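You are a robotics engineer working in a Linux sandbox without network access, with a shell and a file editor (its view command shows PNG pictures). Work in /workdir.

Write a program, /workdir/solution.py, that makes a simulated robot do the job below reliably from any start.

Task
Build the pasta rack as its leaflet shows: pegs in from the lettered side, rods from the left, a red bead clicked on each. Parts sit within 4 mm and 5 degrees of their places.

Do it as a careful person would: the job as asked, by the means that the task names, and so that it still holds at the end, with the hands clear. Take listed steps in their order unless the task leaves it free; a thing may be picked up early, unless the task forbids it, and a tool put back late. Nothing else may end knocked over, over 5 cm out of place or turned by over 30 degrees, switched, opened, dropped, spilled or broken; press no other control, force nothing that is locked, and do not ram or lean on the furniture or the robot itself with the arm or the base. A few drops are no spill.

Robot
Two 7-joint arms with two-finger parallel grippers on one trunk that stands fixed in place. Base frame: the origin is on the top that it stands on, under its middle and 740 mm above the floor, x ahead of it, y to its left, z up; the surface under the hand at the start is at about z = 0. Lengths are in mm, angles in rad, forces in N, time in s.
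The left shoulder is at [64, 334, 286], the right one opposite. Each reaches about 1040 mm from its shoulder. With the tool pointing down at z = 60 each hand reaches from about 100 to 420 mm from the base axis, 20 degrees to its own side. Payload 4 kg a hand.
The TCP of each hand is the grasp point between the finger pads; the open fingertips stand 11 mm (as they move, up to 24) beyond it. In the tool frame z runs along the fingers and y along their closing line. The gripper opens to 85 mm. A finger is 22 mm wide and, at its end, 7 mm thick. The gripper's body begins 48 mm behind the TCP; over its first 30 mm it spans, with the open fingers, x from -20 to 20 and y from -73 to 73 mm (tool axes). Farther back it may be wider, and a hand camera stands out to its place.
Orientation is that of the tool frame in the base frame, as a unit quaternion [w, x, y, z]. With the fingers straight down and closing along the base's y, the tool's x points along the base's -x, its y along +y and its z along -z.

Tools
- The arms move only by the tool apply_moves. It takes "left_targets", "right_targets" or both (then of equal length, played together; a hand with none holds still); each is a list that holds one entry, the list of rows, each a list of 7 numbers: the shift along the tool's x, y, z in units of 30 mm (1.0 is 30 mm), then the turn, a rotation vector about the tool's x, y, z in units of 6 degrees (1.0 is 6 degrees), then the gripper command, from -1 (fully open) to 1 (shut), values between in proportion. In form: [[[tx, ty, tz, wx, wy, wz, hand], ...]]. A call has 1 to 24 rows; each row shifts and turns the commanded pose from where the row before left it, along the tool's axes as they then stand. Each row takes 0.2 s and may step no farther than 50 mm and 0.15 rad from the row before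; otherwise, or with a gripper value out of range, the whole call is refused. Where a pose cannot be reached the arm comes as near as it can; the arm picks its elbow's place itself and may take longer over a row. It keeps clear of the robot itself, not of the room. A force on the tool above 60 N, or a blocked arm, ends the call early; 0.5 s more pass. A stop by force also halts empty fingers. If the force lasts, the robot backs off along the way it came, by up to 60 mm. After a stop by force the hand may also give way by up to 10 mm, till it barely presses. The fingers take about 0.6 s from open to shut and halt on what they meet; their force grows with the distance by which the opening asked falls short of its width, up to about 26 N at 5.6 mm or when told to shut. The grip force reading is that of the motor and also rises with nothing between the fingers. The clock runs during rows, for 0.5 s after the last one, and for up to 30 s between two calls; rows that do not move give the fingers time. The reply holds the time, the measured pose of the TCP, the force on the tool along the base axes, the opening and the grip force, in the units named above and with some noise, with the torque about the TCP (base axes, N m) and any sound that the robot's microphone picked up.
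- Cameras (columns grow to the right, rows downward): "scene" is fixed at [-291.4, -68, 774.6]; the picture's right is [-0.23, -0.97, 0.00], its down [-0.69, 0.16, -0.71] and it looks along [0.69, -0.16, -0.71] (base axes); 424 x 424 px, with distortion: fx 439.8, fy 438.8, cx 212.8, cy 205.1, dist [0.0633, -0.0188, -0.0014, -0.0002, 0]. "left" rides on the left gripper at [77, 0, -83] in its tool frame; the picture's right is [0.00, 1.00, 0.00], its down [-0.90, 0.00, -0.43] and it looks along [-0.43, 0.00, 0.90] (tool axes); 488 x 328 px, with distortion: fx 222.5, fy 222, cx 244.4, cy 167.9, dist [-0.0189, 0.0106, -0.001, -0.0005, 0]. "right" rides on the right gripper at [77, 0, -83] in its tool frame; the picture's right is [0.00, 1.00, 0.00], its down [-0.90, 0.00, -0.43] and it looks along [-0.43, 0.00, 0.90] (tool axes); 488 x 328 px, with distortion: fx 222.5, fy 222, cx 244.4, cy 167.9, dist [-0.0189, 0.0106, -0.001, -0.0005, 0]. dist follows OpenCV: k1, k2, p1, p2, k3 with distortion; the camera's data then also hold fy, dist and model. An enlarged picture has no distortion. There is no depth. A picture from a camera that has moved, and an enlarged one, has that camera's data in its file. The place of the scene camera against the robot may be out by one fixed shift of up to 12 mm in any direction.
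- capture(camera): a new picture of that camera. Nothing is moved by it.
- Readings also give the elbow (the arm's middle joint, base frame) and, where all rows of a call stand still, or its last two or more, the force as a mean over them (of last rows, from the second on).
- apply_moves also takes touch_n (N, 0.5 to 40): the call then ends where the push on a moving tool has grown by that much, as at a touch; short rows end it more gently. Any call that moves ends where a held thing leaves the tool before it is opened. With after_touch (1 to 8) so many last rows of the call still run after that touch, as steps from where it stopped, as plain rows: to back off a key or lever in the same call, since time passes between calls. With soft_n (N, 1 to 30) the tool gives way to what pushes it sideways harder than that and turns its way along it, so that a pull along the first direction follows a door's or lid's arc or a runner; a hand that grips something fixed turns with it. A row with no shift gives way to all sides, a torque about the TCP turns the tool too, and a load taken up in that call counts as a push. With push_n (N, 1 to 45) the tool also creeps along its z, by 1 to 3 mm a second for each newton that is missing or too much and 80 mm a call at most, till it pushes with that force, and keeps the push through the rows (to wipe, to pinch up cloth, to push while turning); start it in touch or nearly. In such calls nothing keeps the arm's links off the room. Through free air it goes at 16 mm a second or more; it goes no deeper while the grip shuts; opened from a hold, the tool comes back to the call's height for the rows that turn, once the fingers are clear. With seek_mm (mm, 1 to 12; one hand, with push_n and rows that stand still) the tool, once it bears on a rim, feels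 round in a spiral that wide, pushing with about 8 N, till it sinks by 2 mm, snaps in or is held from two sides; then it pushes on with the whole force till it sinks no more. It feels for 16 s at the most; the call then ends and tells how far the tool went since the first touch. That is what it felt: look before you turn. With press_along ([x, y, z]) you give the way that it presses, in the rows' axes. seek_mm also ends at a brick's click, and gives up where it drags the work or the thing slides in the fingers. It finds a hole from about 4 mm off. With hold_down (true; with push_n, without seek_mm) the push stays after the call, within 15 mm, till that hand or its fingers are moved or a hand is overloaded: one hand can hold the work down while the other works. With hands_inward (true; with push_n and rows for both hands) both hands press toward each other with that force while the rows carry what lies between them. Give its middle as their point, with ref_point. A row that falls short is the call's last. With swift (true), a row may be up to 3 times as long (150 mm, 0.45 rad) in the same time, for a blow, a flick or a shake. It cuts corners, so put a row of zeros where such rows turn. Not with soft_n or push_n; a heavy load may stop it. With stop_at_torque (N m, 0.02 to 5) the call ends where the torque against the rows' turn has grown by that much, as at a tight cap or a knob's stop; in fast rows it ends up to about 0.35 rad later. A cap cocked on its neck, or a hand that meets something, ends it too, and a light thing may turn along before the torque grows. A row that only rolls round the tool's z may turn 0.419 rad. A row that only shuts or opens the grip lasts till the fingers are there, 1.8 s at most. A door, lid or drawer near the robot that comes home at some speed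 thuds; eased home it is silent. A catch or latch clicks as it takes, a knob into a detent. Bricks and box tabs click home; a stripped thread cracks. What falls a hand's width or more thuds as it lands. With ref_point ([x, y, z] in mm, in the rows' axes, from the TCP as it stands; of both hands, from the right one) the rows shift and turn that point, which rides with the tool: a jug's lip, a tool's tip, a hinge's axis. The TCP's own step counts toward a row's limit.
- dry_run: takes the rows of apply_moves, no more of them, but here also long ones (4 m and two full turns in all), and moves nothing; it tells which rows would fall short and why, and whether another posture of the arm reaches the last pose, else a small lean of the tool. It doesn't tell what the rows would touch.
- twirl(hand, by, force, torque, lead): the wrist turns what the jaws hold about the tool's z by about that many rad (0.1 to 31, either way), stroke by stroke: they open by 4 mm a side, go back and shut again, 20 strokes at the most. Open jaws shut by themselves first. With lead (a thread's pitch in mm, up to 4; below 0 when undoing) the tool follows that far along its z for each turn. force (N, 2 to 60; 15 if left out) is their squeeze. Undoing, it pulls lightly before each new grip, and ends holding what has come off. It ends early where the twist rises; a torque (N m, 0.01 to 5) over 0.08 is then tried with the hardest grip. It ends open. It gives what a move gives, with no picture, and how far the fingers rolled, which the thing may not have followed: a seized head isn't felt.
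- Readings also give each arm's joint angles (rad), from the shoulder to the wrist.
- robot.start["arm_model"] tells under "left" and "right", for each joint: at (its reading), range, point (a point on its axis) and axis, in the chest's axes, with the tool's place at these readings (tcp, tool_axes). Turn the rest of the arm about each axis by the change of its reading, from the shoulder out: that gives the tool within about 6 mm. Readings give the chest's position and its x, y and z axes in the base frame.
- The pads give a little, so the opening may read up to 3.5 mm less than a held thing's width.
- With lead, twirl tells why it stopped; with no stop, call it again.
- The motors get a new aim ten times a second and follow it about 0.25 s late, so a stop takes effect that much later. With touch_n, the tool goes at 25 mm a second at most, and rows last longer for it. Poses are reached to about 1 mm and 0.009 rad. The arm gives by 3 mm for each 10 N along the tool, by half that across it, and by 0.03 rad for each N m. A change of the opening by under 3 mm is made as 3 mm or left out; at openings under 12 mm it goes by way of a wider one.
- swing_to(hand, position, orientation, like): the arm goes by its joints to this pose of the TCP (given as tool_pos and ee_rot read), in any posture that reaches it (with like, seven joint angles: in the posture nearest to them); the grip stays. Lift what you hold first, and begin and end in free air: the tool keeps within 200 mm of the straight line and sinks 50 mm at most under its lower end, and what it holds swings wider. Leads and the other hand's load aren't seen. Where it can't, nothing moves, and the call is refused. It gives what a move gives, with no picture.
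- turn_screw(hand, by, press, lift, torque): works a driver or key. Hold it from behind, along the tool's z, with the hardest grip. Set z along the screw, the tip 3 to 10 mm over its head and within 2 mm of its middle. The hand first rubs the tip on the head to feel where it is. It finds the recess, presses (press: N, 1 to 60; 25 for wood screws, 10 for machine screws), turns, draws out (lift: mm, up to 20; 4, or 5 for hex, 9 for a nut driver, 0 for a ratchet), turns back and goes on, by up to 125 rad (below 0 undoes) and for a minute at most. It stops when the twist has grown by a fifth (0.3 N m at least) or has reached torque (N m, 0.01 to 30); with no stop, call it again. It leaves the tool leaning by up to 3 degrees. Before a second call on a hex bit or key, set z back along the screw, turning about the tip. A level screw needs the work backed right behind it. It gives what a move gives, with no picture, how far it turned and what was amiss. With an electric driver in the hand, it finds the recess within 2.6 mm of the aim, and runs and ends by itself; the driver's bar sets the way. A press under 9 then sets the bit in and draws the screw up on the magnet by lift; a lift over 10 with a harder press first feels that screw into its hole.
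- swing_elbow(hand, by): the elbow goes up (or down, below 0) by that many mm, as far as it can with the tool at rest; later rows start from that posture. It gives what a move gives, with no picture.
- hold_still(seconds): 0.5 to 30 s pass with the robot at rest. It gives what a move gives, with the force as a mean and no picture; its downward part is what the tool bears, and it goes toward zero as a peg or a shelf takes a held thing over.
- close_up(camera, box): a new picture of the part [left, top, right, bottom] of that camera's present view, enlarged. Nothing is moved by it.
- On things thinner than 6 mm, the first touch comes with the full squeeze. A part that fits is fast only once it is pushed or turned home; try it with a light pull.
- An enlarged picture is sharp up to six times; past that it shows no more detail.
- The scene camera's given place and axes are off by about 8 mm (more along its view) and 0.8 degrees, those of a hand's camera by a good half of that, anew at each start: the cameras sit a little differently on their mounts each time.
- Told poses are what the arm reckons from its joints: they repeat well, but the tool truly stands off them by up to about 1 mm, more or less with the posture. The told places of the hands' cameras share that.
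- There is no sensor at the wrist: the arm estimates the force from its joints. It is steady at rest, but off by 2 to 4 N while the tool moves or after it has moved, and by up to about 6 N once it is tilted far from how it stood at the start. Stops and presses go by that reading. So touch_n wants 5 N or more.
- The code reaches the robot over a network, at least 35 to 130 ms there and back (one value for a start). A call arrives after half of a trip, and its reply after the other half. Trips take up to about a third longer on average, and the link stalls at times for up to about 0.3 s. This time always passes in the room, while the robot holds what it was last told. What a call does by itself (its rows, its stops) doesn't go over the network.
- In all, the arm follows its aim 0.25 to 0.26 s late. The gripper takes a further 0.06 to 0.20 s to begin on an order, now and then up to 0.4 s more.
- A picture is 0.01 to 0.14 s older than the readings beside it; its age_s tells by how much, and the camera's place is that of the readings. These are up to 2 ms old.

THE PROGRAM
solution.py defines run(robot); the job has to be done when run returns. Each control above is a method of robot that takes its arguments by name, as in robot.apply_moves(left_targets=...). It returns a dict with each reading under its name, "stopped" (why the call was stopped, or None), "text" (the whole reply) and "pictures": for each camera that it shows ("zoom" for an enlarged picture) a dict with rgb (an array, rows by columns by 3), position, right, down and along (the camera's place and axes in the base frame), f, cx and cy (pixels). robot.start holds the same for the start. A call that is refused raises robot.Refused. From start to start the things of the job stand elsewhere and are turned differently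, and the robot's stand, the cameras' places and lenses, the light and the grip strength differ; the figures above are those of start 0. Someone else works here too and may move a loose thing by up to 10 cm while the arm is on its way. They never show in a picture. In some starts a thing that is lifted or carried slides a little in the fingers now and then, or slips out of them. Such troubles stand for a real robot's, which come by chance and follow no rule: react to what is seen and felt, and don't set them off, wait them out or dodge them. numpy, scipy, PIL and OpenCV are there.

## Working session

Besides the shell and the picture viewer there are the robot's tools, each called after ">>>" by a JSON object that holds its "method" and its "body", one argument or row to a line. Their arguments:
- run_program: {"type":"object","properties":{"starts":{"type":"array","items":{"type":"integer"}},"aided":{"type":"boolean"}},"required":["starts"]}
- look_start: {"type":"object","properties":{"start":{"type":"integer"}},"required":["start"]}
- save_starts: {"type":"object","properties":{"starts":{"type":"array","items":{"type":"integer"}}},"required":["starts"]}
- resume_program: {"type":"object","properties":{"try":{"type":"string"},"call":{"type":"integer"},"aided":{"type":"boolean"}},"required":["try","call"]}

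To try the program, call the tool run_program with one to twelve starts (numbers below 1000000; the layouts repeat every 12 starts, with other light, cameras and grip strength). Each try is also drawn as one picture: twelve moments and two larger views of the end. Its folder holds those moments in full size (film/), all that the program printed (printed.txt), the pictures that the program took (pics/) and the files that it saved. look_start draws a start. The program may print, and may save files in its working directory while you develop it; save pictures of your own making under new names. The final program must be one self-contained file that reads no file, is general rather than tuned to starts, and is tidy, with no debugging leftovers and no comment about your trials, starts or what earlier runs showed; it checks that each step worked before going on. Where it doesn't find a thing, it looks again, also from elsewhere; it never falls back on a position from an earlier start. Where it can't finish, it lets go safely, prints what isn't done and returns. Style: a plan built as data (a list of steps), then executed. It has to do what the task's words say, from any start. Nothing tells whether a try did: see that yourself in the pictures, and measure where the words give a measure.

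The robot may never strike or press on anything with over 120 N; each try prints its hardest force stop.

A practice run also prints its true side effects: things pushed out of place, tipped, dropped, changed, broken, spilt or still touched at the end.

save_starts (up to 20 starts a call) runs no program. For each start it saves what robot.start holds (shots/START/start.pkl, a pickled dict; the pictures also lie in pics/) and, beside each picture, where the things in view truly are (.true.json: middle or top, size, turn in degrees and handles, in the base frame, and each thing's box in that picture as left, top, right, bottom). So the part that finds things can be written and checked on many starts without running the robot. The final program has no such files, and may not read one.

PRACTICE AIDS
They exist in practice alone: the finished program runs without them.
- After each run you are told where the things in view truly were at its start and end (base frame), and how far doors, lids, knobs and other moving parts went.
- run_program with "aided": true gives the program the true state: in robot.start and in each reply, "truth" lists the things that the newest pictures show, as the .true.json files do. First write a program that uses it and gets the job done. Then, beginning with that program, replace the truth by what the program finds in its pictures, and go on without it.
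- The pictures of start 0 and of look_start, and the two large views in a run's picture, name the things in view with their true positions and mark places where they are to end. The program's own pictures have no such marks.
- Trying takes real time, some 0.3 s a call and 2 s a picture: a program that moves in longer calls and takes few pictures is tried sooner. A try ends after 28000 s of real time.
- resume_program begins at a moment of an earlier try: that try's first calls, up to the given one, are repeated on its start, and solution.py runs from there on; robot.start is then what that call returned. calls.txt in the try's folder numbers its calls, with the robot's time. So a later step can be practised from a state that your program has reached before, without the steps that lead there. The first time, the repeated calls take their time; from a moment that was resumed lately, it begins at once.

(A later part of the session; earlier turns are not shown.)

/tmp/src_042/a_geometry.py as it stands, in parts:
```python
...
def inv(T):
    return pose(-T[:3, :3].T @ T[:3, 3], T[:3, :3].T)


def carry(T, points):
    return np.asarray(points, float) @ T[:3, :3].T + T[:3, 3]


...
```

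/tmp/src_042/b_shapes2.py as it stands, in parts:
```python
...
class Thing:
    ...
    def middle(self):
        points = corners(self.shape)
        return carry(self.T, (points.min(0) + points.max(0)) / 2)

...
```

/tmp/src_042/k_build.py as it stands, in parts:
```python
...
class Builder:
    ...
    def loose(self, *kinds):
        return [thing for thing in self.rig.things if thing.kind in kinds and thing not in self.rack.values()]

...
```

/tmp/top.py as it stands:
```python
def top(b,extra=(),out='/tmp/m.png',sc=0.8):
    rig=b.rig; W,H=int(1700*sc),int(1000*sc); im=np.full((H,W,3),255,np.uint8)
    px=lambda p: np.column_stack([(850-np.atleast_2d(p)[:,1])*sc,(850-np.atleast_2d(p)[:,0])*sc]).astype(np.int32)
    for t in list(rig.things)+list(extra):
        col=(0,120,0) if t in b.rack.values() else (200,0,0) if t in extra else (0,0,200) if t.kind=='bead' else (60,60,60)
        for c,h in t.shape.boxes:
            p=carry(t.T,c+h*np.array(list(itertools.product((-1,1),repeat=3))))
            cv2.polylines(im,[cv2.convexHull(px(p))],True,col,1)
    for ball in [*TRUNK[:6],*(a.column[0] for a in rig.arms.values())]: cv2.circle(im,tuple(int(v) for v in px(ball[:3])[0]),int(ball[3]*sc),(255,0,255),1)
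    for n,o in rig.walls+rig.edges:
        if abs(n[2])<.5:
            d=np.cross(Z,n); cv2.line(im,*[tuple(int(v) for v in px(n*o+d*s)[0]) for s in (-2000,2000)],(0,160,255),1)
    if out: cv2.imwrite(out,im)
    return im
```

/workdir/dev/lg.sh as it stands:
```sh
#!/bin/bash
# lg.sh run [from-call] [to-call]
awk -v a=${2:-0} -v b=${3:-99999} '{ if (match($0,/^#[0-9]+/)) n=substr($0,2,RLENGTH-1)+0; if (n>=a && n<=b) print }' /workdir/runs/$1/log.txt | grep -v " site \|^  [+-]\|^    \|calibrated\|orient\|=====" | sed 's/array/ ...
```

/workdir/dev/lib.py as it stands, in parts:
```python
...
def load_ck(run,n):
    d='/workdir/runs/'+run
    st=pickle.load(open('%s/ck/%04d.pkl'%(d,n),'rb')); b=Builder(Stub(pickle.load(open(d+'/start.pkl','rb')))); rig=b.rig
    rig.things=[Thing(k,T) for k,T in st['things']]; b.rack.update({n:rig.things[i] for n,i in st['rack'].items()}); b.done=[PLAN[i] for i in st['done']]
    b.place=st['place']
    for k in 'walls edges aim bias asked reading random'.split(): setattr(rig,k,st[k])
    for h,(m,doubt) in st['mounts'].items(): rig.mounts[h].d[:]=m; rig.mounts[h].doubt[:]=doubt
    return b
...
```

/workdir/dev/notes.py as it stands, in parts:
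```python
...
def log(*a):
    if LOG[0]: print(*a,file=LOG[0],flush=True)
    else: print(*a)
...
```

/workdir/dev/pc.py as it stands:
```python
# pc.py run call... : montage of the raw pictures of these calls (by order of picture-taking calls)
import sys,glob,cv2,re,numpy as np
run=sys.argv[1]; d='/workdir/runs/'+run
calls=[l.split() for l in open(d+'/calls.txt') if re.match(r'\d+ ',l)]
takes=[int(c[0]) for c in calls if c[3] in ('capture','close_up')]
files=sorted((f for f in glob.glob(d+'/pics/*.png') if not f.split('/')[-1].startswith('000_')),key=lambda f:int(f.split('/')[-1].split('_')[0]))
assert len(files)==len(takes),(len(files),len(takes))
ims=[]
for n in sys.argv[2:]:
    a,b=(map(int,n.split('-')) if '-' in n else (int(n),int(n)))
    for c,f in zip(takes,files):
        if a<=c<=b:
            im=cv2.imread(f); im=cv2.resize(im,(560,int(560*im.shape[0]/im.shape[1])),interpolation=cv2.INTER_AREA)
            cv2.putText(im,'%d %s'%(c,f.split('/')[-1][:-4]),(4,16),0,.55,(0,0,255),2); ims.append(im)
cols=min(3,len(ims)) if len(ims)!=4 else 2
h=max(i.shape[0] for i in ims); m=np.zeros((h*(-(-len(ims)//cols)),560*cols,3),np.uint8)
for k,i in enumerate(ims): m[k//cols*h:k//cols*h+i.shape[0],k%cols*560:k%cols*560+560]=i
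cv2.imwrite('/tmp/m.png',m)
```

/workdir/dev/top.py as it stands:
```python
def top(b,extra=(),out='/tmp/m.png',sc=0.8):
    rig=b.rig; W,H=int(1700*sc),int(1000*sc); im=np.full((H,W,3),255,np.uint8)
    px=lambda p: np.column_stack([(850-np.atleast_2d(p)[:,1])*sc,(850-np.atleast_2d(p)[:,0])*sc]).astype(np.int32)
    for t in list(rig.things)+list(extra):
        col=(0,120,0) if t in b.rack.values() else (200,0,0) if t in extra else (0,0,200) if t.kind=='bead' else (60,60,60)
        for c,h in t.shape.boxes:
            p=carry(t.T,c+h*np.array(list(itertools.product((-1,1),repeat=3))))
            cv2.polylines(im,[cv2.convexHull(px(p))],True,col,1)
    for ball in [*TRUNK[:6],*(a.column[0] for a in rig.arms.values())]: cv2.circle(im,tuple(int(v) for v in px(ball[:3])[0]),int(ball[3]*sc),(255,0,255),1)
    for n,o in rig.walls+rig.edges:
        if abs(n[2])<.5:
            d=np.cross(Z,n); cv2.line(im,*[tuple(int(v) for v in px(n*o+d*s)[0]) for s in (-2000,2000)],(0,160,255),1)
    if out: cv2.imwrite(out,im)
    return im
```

View /tmp/m.png

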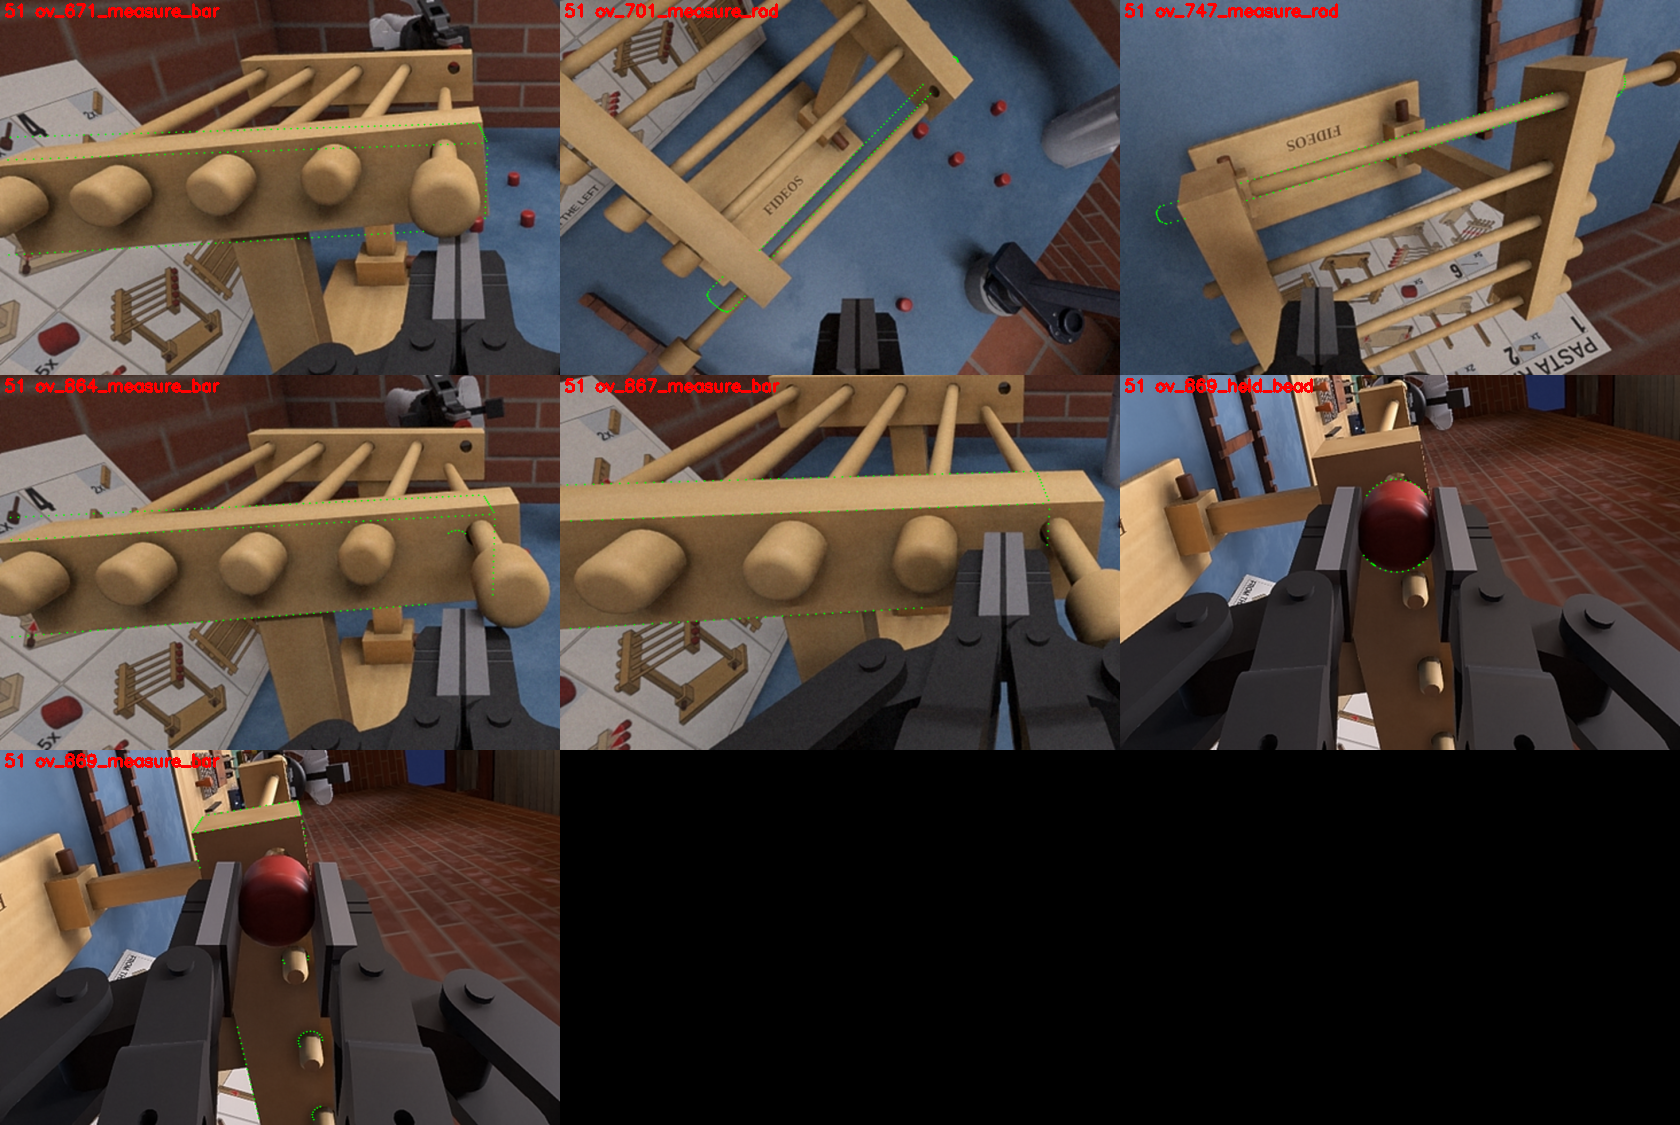

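```bash
cd /workdir; grep -n "STEP rod" runs/042_start51/log.txt | head -10 | cut -c1-60 | tr '\n' ';'; python dev/pc.py 042_start51 553 576 582 598 617 623 634 644 649
```

```text
160:#301 STEP rod 1 thread 516.0;188:#342 STEP rod 1 feed 571.3;216:#377 STEP rod 2 thread 611.4;244:#414 STEP rod 2 feed 655.9;262:#440 STEP rod 3 thread 688.7;290:#472 STEP rod 3 feed 727.2;320:#512 STEP rod 4 thread 769.6;348:#544 STEP rod 4 feed 805.7;376:#582 STEP rod 5 thread 844.9;408:#623 STEP rod 5 feed 896.3;
```

View /tmp/m.png

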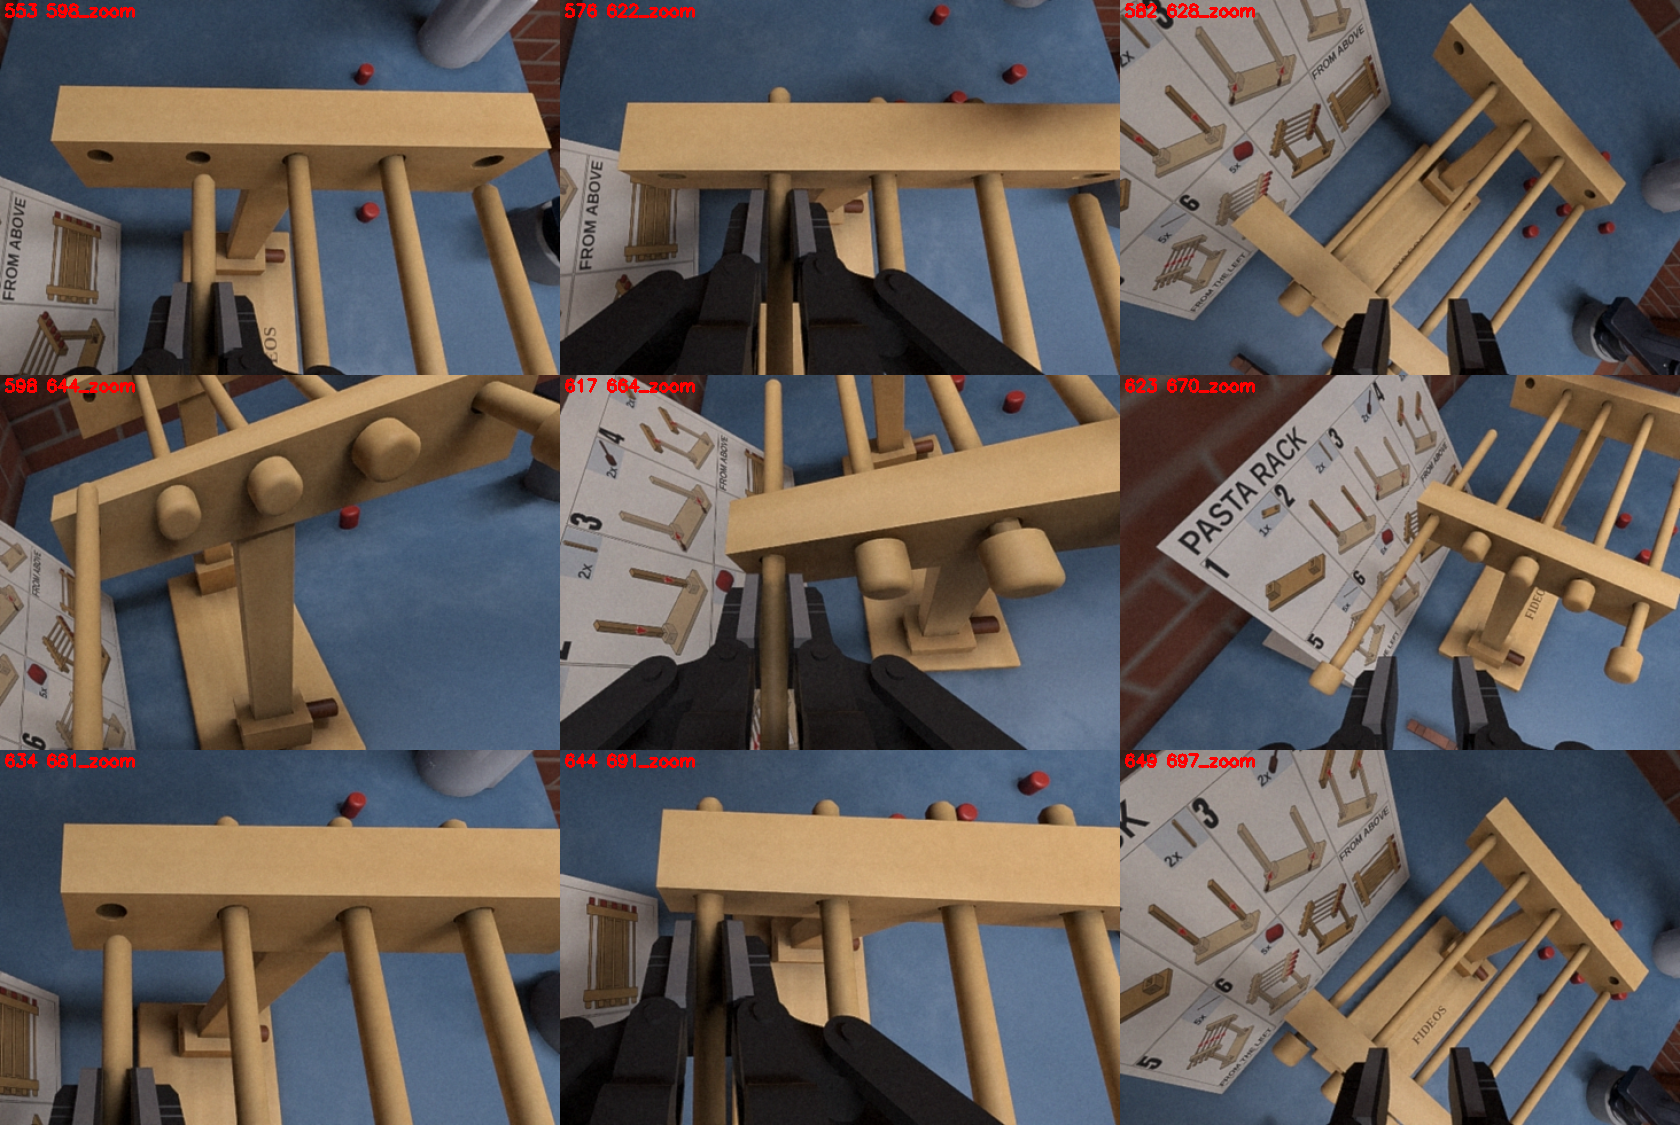

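```bash
cd /workdir; W=140 dev/lg.sh 042_start51 342 378 | grep -v ground; python dev/pc.py 042_start51 368-378 395 424 440
```

```text
#342 measure rod sup 0.88 0.84 n 175 [ 0.52 1.55 -0.58 0.11 4.26 0. ] 
#342 seated rod 1 (True, ([-11.59, 1.86, -0.13, 0.11, 4.26, 0. ]), ([-11.7 , 0.02, -0.18, -0.14, 4.28, -0.01]))
#342 STEP rod 1 feed 571.3
#346 measure rod sup 1.00 0.99 n 61 [ 0. 0.78 0.47 -0.26 0. 0. ] 
#349 grip t=580.3 pos [302.7 225.3 280.8] F [ 0.5 -1.3 -0.5] open 9.6 30.2 
#351 measure bar sup 0.98 0.97 n 283 [ 0.83 -1.51 -0.26 0.04 -0.32 1.08] 
#351 held rod sup 0.99 0.98 n 35 [ 0.16 -0.19 0.04 0.11 0.02 -0.1 ] 
#355 pushed t=588.8 pos [302.4 103.9 279. ] F [ 0.3 3.2 -0.2] open 9.6 30.0 
#356 measure bar sup 0.98 0.87 n 248 [ 5.9 -1.27 0.2 -0.29 0.86 2.54] 
#356 inside [12. 3.43 27.69]
#358 measure bar sup 0.98 0.98 n 277 [ 0.67 -1.19 -0.13 0. -0.32 1.87] 
#359 measure foot sup 0.89 0.84 n 184 [-3.01 -1.07 0. 0. 0. 0.93] 
#361 measure bar sup 0.98 0.97 n 280 [-0.39 -0.11 -0.27 0.07 -0.35 0.97] 
#361 held rod sup 0.96 0.90 n 33 [ 0.12 -0.09 0.03 0.05 0.01 -0.04] 
#366 aside bar sup 0.96 0.81 n 384 [ 0.45 0.72 -0.3 0.1 -0.02 -0.2 ] 
#366 own rod sup 0.97 0.93 n 85 [ 0.33 -0.15 -3.21 0.03 0.73 -0.04] 
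#366 aside rod sup 0.97 0.93 n 85 [ 0.33 -0.15 -3.21 0.03 0.73 -0.04] 
#366 tip shift [-1.81 0.24 3.39]
#369 pushed t=605.8 pos [300.8 99.9 277.6] F [ 1.1 -0.2 -0.5] open 9.6 29.7 
#370 measure bar sup 0.96 0.91 n 247 [-0.59 -0.18 -0.22 0.03 -0.29 0.97] 
#370 inside [12. 11.82 28.23]
#371 pushed t=607.3 pos [302. 87.2 277.1] F [ 1.7 -0.5 -1.2] open 9.6 29.8 
#372 measure bar sup 0.95 0.81 n 244 [-0.74 -0. -0.07 0.06 -0.2 0.99] 
#372 inside [24.82 24.67 15.51]
#373 pushed t=608.8 pos [301.9 71.6 277. ] F [0.4 0.5 0.1] open 9.6 29.6 
#374 measure bar sup 0.96 0.89 n 205 [-0.53 -0.23 -0.07 0.03 -0.14 1.07] 
#374 inside [40.18 40.11 -0.27]
#377 measure rod sup 0.87 0.73 n 139 [-0.79 2.42 1.02 0.21 0.28 -0.03] WIDE
#377 seated rod 1 (True, ([-0.79, 2.42, 1.02, 0.21, 0.28, -0.03]), ([-0.86, 1.23, 0.96, -0.2 , 0.26, -0.03]))
#377 STEP rod 2 thread 611.4
#377 fetch rod 2 ('left', 55, ([ 14., -0., 114.]), ([275., 481., 18.]))
```

View /tmp/m.png

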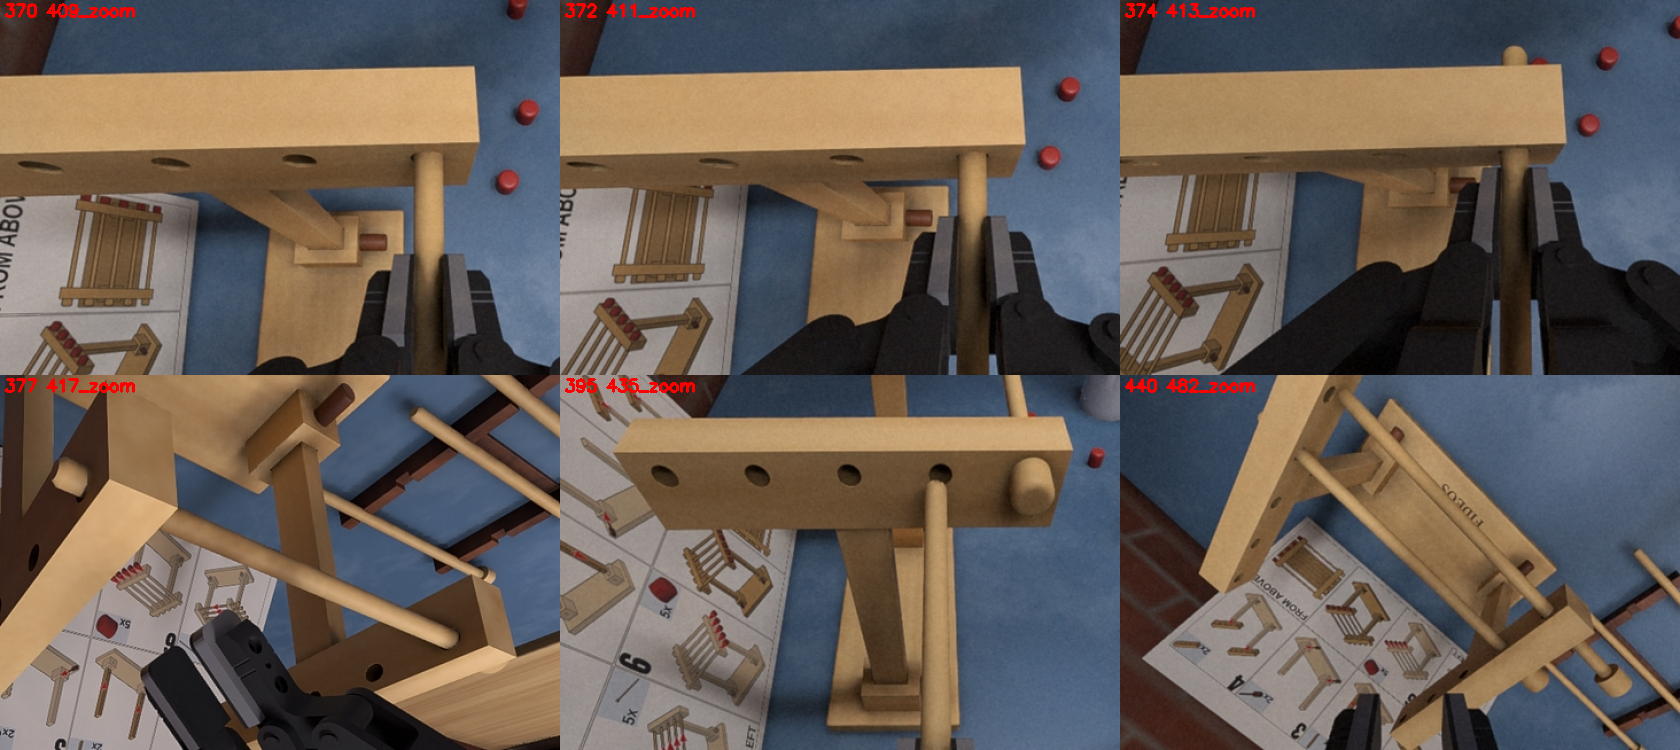

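```bash
cd /workdir; W=140 dev/lg.sh 042_start51 396 441 | grep -v "ground\|inside\|seated" | cut -c1-100; python dev/pc.py 042_start51 404-440
```

```text
#400 pushed t=641.5 pos [336.8 419.2 276.6] F [ 0.7 1.4 -0.8] open 9.6 29.7 
#401 measure bar sup 0.99 0.98 n 313 [-0.49 -0.19 -0.07 0.1 -0.38 0.64] 
#402 pushed t=642.9 pos [336.8 405.7 276.9] F [1.6 0.2 0.6] open 9.6 30.0 
#403 measure bar sup 0.99 0.97 n 313 [-0.4 -0.2 0.19 0.11 -0.35 0.65] 
#404 pushed t=645.8 pos [338.2 364.4 277.2] F [ 1.1 1.1 -1.5] open 9.6 29.8 
#405 measure bar sup 0.99 0.98 n 299 [-0.81 -0.33 0.03 0.07 -0.39 0.58] 
#406 pushed t=648.7 pos [339.8 322.5 277.3] F [ 0.8 -0.3 0.1] open 9.6 29.5 
#407 measure bar sup 0.97 0.93 n 292 [-0.34 0.06 -0.22 -0.02 -0.35 0.59] 
#408 pushed t=650.1 pos [340.1 308.5 277.2] F [ 0.1 0.3 -1.7] open 9.6 29.6 
#409 measure bar sup 0.98 0.94 n 268 [-0.62 0.01 -0.14 -0.02 -0.32 0.57] 
#414 measure rod sup 0.93 0.69 n 171 [-4.77 -3.57 -0.22 0.11 1.87 -0.09] WIDE
#414 STEP rod 2 feed 655.9
#418 astray left [-0.59 -0. -0.31 1.98 -0.63 1.39 2.01] -> [-0.34 -0. -0.05 1.98 -0.63 1.4 2.01] [34
#420 measure rod sup 0.94 0.79 n 61 [ 0. 0.01 -0.32 -0.81 0. -0. ] 
#423 grip t=669.3 pos [340.9 223.2 281.6] F [ 0.9 0.4 -0.1] open 9.6 30.4 
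#425 measure bar sup 0.97 0.96 n 313 [-0.2 -0.58 0.1 0.07 -0.34 0.41] 
#425 held rod sup 0.94 0.91 n 35 [-0.34 -0.05 -0.07 0.05 -0.03 -0.06] 
#430 pushed t=678.8 pos [344.4 101.9 280.9] F [ 1.1 0.1 -0.5] open 9.6 29.5 
#431 measure bar sup 0.96 0.85 n 295 [ 4.14 -0.39 0.45 -0.47 1.56 0.89] 
#432 pushed t=680.3 pos [344.5 88.6 280.1] F [0.4 0.2 0.2] open 9.6 29.7 
#433 measure bar sup 0.95 0.82 n 289 [ 3.53 -0.26 0.09 -0.31 0.47 1.06] 
#434 pushed t=682.5 pos [345.7 73.8 280.9] F [ 0.7 1.4 -0.4] open 9.6 29.6 
#435 measure bar sup 0.99 0.97 n 193 [ 4.11 -0.4 0.47 -0.76 0.68 1.4 ] 
#440 measure rod sup 0.86 0.77 n 141 [-1.72 1.84 -1.11 0.22 0.19 -0.02] WIDE
#440 STEP rod 3 thread 688.7
#440 fetch rod 3 ('left', 55, ([ 14., 0., 114.]), ([413., 487., 18.]))
```

View /tmp/m.png

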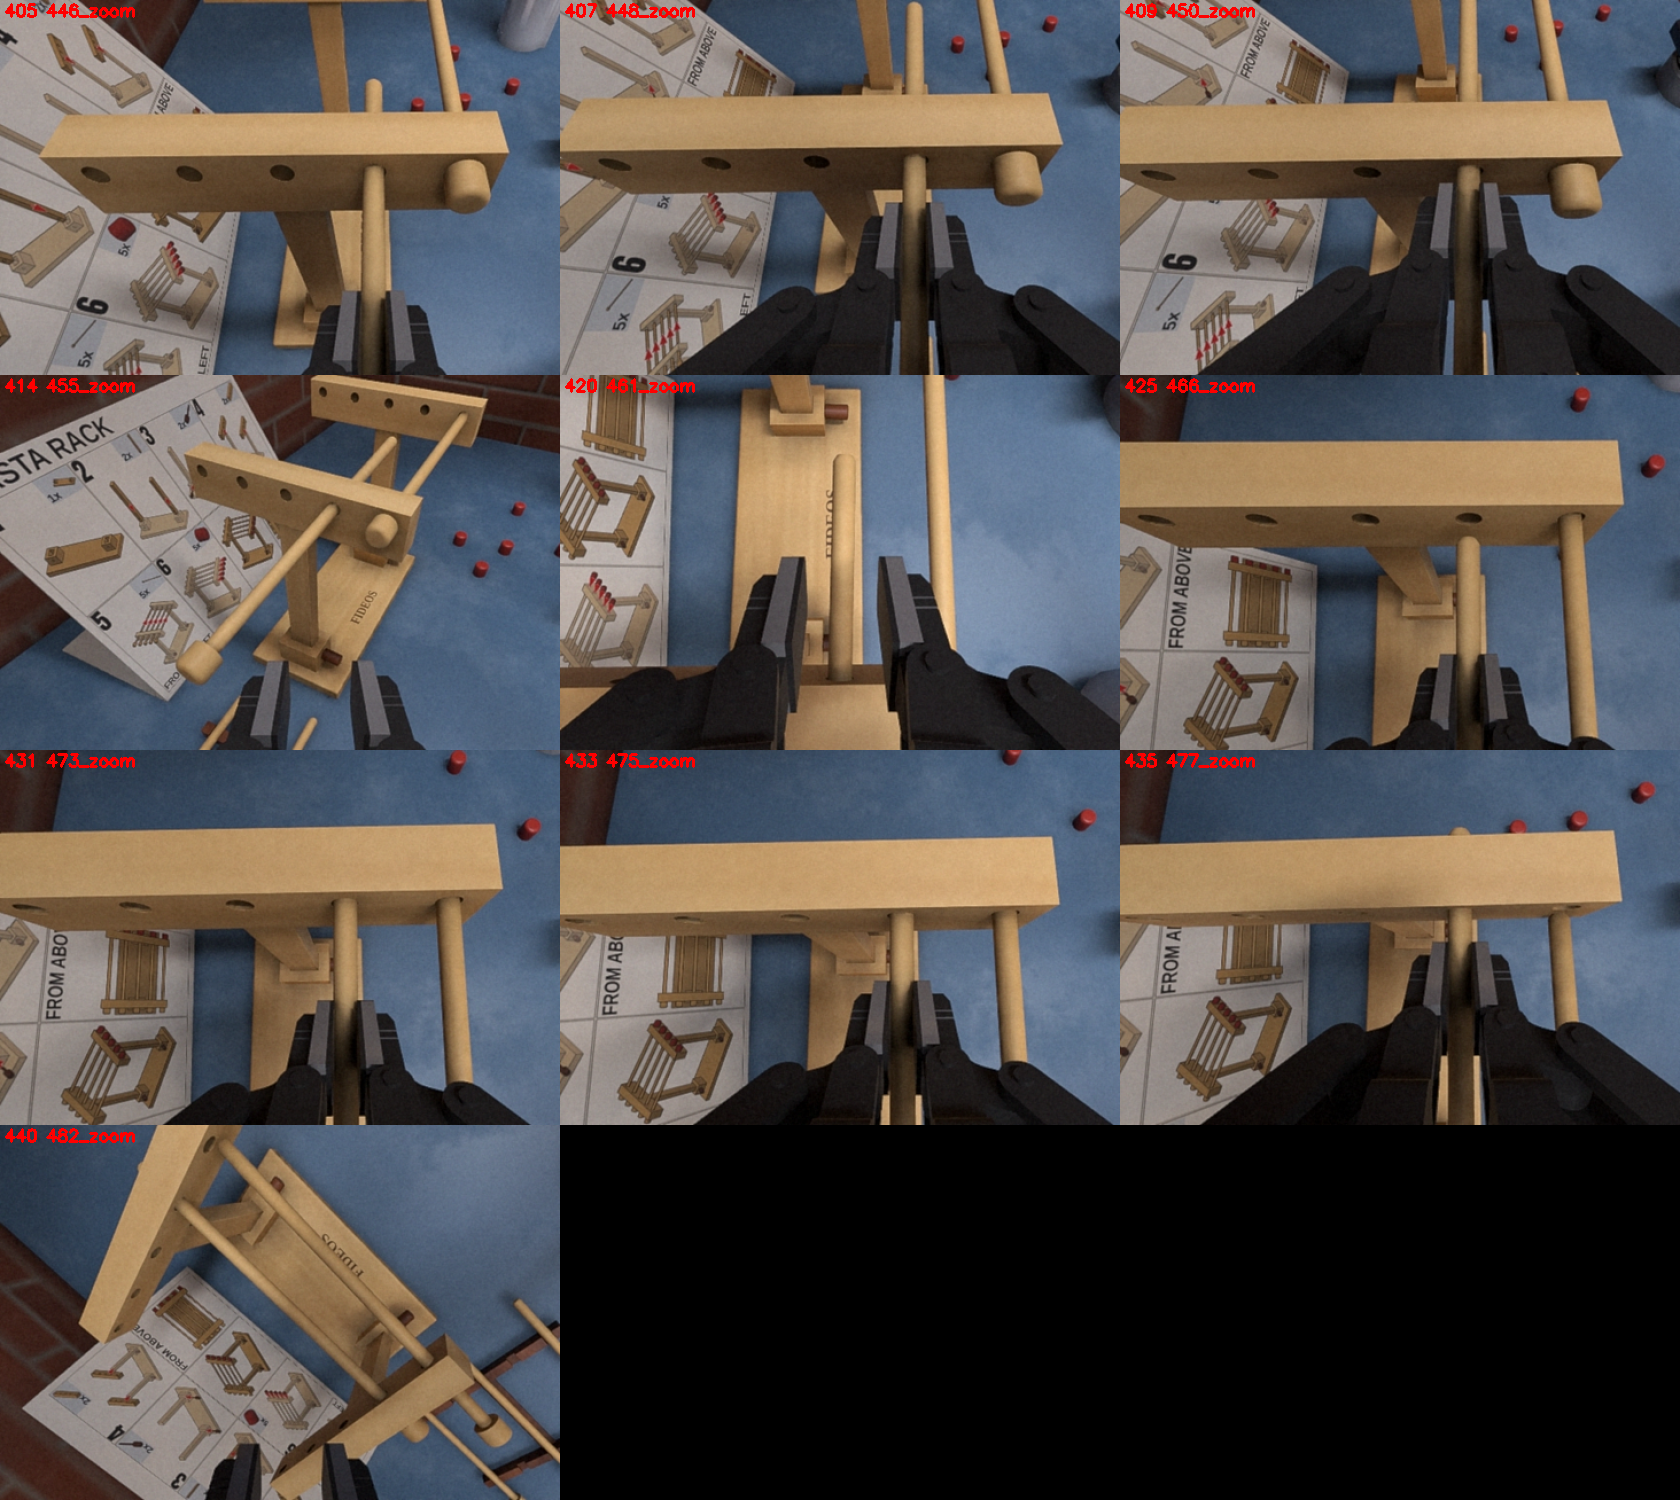

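```bash
cd /workdir; cat > /tmp/s.py <<'EOF'
import re,glob,sys
num=lambda s:[float(x) for x in re.findall(r'-?\d+\.\d*',s)]
for f in sorted(glob.glob('/workdir/runs/042*/log.txt')):
    out=[];step='';last=None
    for l in open(f):
        m=re.search(r'STEP (.*) (\w+) [\d.]+$',l)
        if m:
            step=m.group(2); first=True
            if step=='feed': out.append(' | p%.1f'%last)
        if 'seated rod' in l and step=='thread': last=num(l.split('True')[-1])[4] if 'True' in l else 0
        if step=='feed' and ' inside ' in l and first:
            out.append('in%.0f'%num(l.split('inside')[1])[1]); first=False
        if step=='feed' and 'tip shift' in l: out.append('dz%.1f'%num(l.split('shift')[1])[2])
    print(f.split('/')[-2][-2:],' '.join(out))
EOF
python /tmp/s.py; sed -n '/^def fit(/,$p' src/c_fit.py
```

```text
48  | p4.2 dz2.5 in11  | p2.0 in11  | p2.2 dz2.0 in12  | p2.7 in11
49 
50  | p-0.9 in7  | p2.5 in8  | p1.9 in8  | p2.0 in12  | p2.2 in12
51  | p4.3 in3 dz3.4  | p1.9 in8  | p3.1 in8 dz2.0  | p3.5 in4 dz2.4  | p2.7 in12
52  | p2.8 in5 dz3.3  | p3.2 in8  | p3.2 in8 dz2.7  | p3.4 in8  | p2.6 in13
53  | p1.2 in12  | p1.7  | p1.7 in12  | p1.6 in8  | p2.2 in12  | p1.9 in12
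54  | p1.8 in11  | p1.8 in12  | p1.8 dz1.2 in12  | p1.9 in7  | p1.9 dz0.5 in12
55  | p0.1 in8  | p1.2 in8  | p0.9 dz3.6 in12  | p1.6 in8  | p0.7 in11
56  | p1.0 in12  | p1.8 in9  | p1.1 dz2.1 in12  | p1.4 in10  | p1.8 in12
57  | p2.3 in11  | p2.0 in8  | p1.5 dz1.3 in12  | p3.1 in11  | p2.0 in13
58  | p1.8 in12  | p1.7 in7  | p2.1 in8  | p2.3 in12  | p2.6 in12
59 
def fit(sights, looses, reaches=(6, 4, 2.5, 1.5, 1, 0.7)):
    """Pairs outlines with edges and adjusts the loose poses, in turn and ever more narrowly."""
    for reach in reaches:
        for sight in sights:
            sight.match(reach)
        result = adjust(sights, looses, reach)
    return result


def best_fit(sights, guesses, enough=0.9):
    """Fits from one guess after another, till one is good enough, and gives the best.

    A guess is a handicap and a loose pose; sights(loose) gives the sights that depend on it.
    """
    best = -np.inf, None, None
    for handicap, loose in guesses:
        result = fit(sights(loose), [loose])
        score = (result.support + result.weakest) / 2 - handicap - 0.01 * loose.strain
        if score > best[0]:
            best = score, loose, result
        if score > enough:
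            break
    return best[1:]
```

```bash
cd /workdir; grep -n "STEP\|TROUBLE" runs/042_start57/log.txt | cut -c1-110 | awk '/bead 1/{p=1} p{print; n++} n>14{exit}'; W=140 dev/lg.sh 042_start57 | awk '/STEP bead 5/{p=1} p{print; n++} n>24{exit}'
cat > /tmp/a.py <<'EOF'
exec(open('/workdir/dev/lib.py').read()); exec(open('/workdir/dev/top.py').read())
ns=sorted(int(f[-8:-4]) for f in glob.glob('/workdir/runs/042_start57/ck/*.pkl'))
ims=[]
for n in (ns[2],ns[-1]):
    b=load_ck('042_start57',n); ims.append(top(b,out=None,sc=.62)); print(n,[(p.middle.round(),carry(inv(b.place),p.middle).round()) for p in b.loose('bead')])
cv2.imwrite('/tmp/m.png',np.vstack(ims))
EOF
OMP_NUM_THREADS=1 python /tmp/a.py
```

```text
477:#754 STEP bead 1 click 1137.0
481:#760 TROUBLE something unknown lies in the hand's way
505:#791 STEP bead 1 click 1183.2
539:#843 STEP bead 2 click 1253.3
567:#882 STEP bead 3 click 1301.4
598:#928 STEP bead 4 click 1360.2
628:#967 STEP bead 5 click 1410.2
629:#967 TROUBLE no bead can be brought to its seat
646:#977 STEP bead 5 click 1419.3
647:#977 TROUBLE no bead can be brought to its seat
664:#994 STEP bead 5 click 1438.8
665:#994 TROUBLE no bead can be brought to its seat
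682:#1012 STEP bead 5 click 1458.2
683:#1012 TROUBLE no bead can be brought to its seat
700:#1028 STEP bead 5 click 1475.0
#967 STEP bead 5 click 1410.2
#967 TROUBLE no bead can be brought to its seat
#968 measure foot sup 0.82 0.70 n 191 [ 1.37 0.24 -0. 0. 0. -0.6 ] 
#969 measure bead sup 1.00 1.00 n 82 [-0.46 0.16 0.52 -0.06 -0.19 -0. ] 
#969 seated bead 4 (True, ([-0.46, 0.16, 0.52, -0.06, -0.19, -0. ]), ([ 0.03, -0.09, 1.3 , -0.53, -0.09, 0. ]))
#970 measure bead sup 1.00 1.00 n 73 [-2.26 1.31 0.92 0.28 -0.04 0. ] WIDE
#970 seated bead 3 (True, ([-2.26, 1.31, 0.92, 0.28, -0.04, 0. ]), ([-1.68, 1.06, 1.15, -0.2 , 0.11, -0. ]))
#971 measure bead sup 1.00 0.99 n 81 [-2.59 1.94 1.14 0.32 -0.09 0. ] WIDE
#971 seated bead 2 (True, ([-2.59, 1.94, 1.14, 0.32, -0.09, 0. ]), ([-1.91, 1.7 , 0.83, -0.16, 0.11, -0. ]))
#972 measure bead sup 1.00 0.99 n 79 [-2.69 2.51 1.99 0.26 -0.09 -0. ] WIDE
#972 seated bead 1 (True, ([-2.69, 2.51, 1.99, 0.26, -0.09, -0. ]), ([-1.91, 2.27, 1.14, -0.21, 0.15, -0. ]))
#973 measure rod sup 0.80 0.36 n 132 [-6.27 -0.82 -0.07 0.29 0.66 -0.09] WIDE
#973 seated rod 5 (True, ([-6.27, -0.82, -0.07, 0.29, 0.66, -0.09]), ([-6.12, -3.2 , 3.14, -0.19, 0.72, -0.09]))
#974 measure peg sup 1.00 1.00 n 48 [ 0.05 -0.23 0.1 -0.07 0.02 0. ] 
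#974 seated right peg (True, ([ 0.05, -0.23, 0.1 , -0.07, 0.02, -0. ]), ([ 0.05, -0.23, 0.1 , -0.07, 0.02, -0. ]))
#977 measure peg sup 0.97 0.58 n 63 [-0.31 -0.42 0.2 -0.29 0.24 0. ] 
#977 seated left peg (True, ([-0.31, -0.42, 0.2 , -0.29, 0.24, -0. ]), ([-0.31, -0.42, 0.2 , -0.29, 0.24, -0. ]))
#977 STEP bead 5 click 1419.3
#977 TROUBLE no bead can be brought to its seat
#978 measure foot sup 0.93 0.89 n 248 [ 0.79 -0.76 -0. 0. 0. 0.13] 
#979 measure bead sup 0.99 0.98 n 82 [-0.11 1.04 0.07 -0.18 -0.15 -0. ] 
#979 seated bead 4 (True, ([-0.11, 1.04, 0.07, -0.18, -0.15, -0. ]), ([ 0.38, 0.79, 0.84, -0.66, -0.04, 0. ]))
#980 measure bead sup 0.98 0.95 n 71 [-0.15 0.68 1.19 -0.16 -0.25 -0. ] 
#980 seated bead 3 (True, ([-0.15, 0.68, 1.19, -0.16, -0.25, -0. ]), ([ 0.43, 0.43, 1.42, -0.64, -0.1 , 0. ]))
#981 measure bead sup 0.97 0.96 n 81 [-0.25 0.46 1.42 -0.26 -0.2 -0. ] 
129 [(array([ 177., -253.,   10.]), array([ 400., -226.,   10.])), (array([301.,  -6.,  10.]), array([178., -61.,  10.])), (array([ 465., -270.,   10.]), array([467.,  54.,  10.])), (array([ 256., -151.,   10.]), array([ 313., -131.,   10.])), (array([ 164., -100.,   10.]), array([ 247., -212.,   10.]))]
1076 [(array([302., -32.,  10.]), array([204., -64.,  10.]))]
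```

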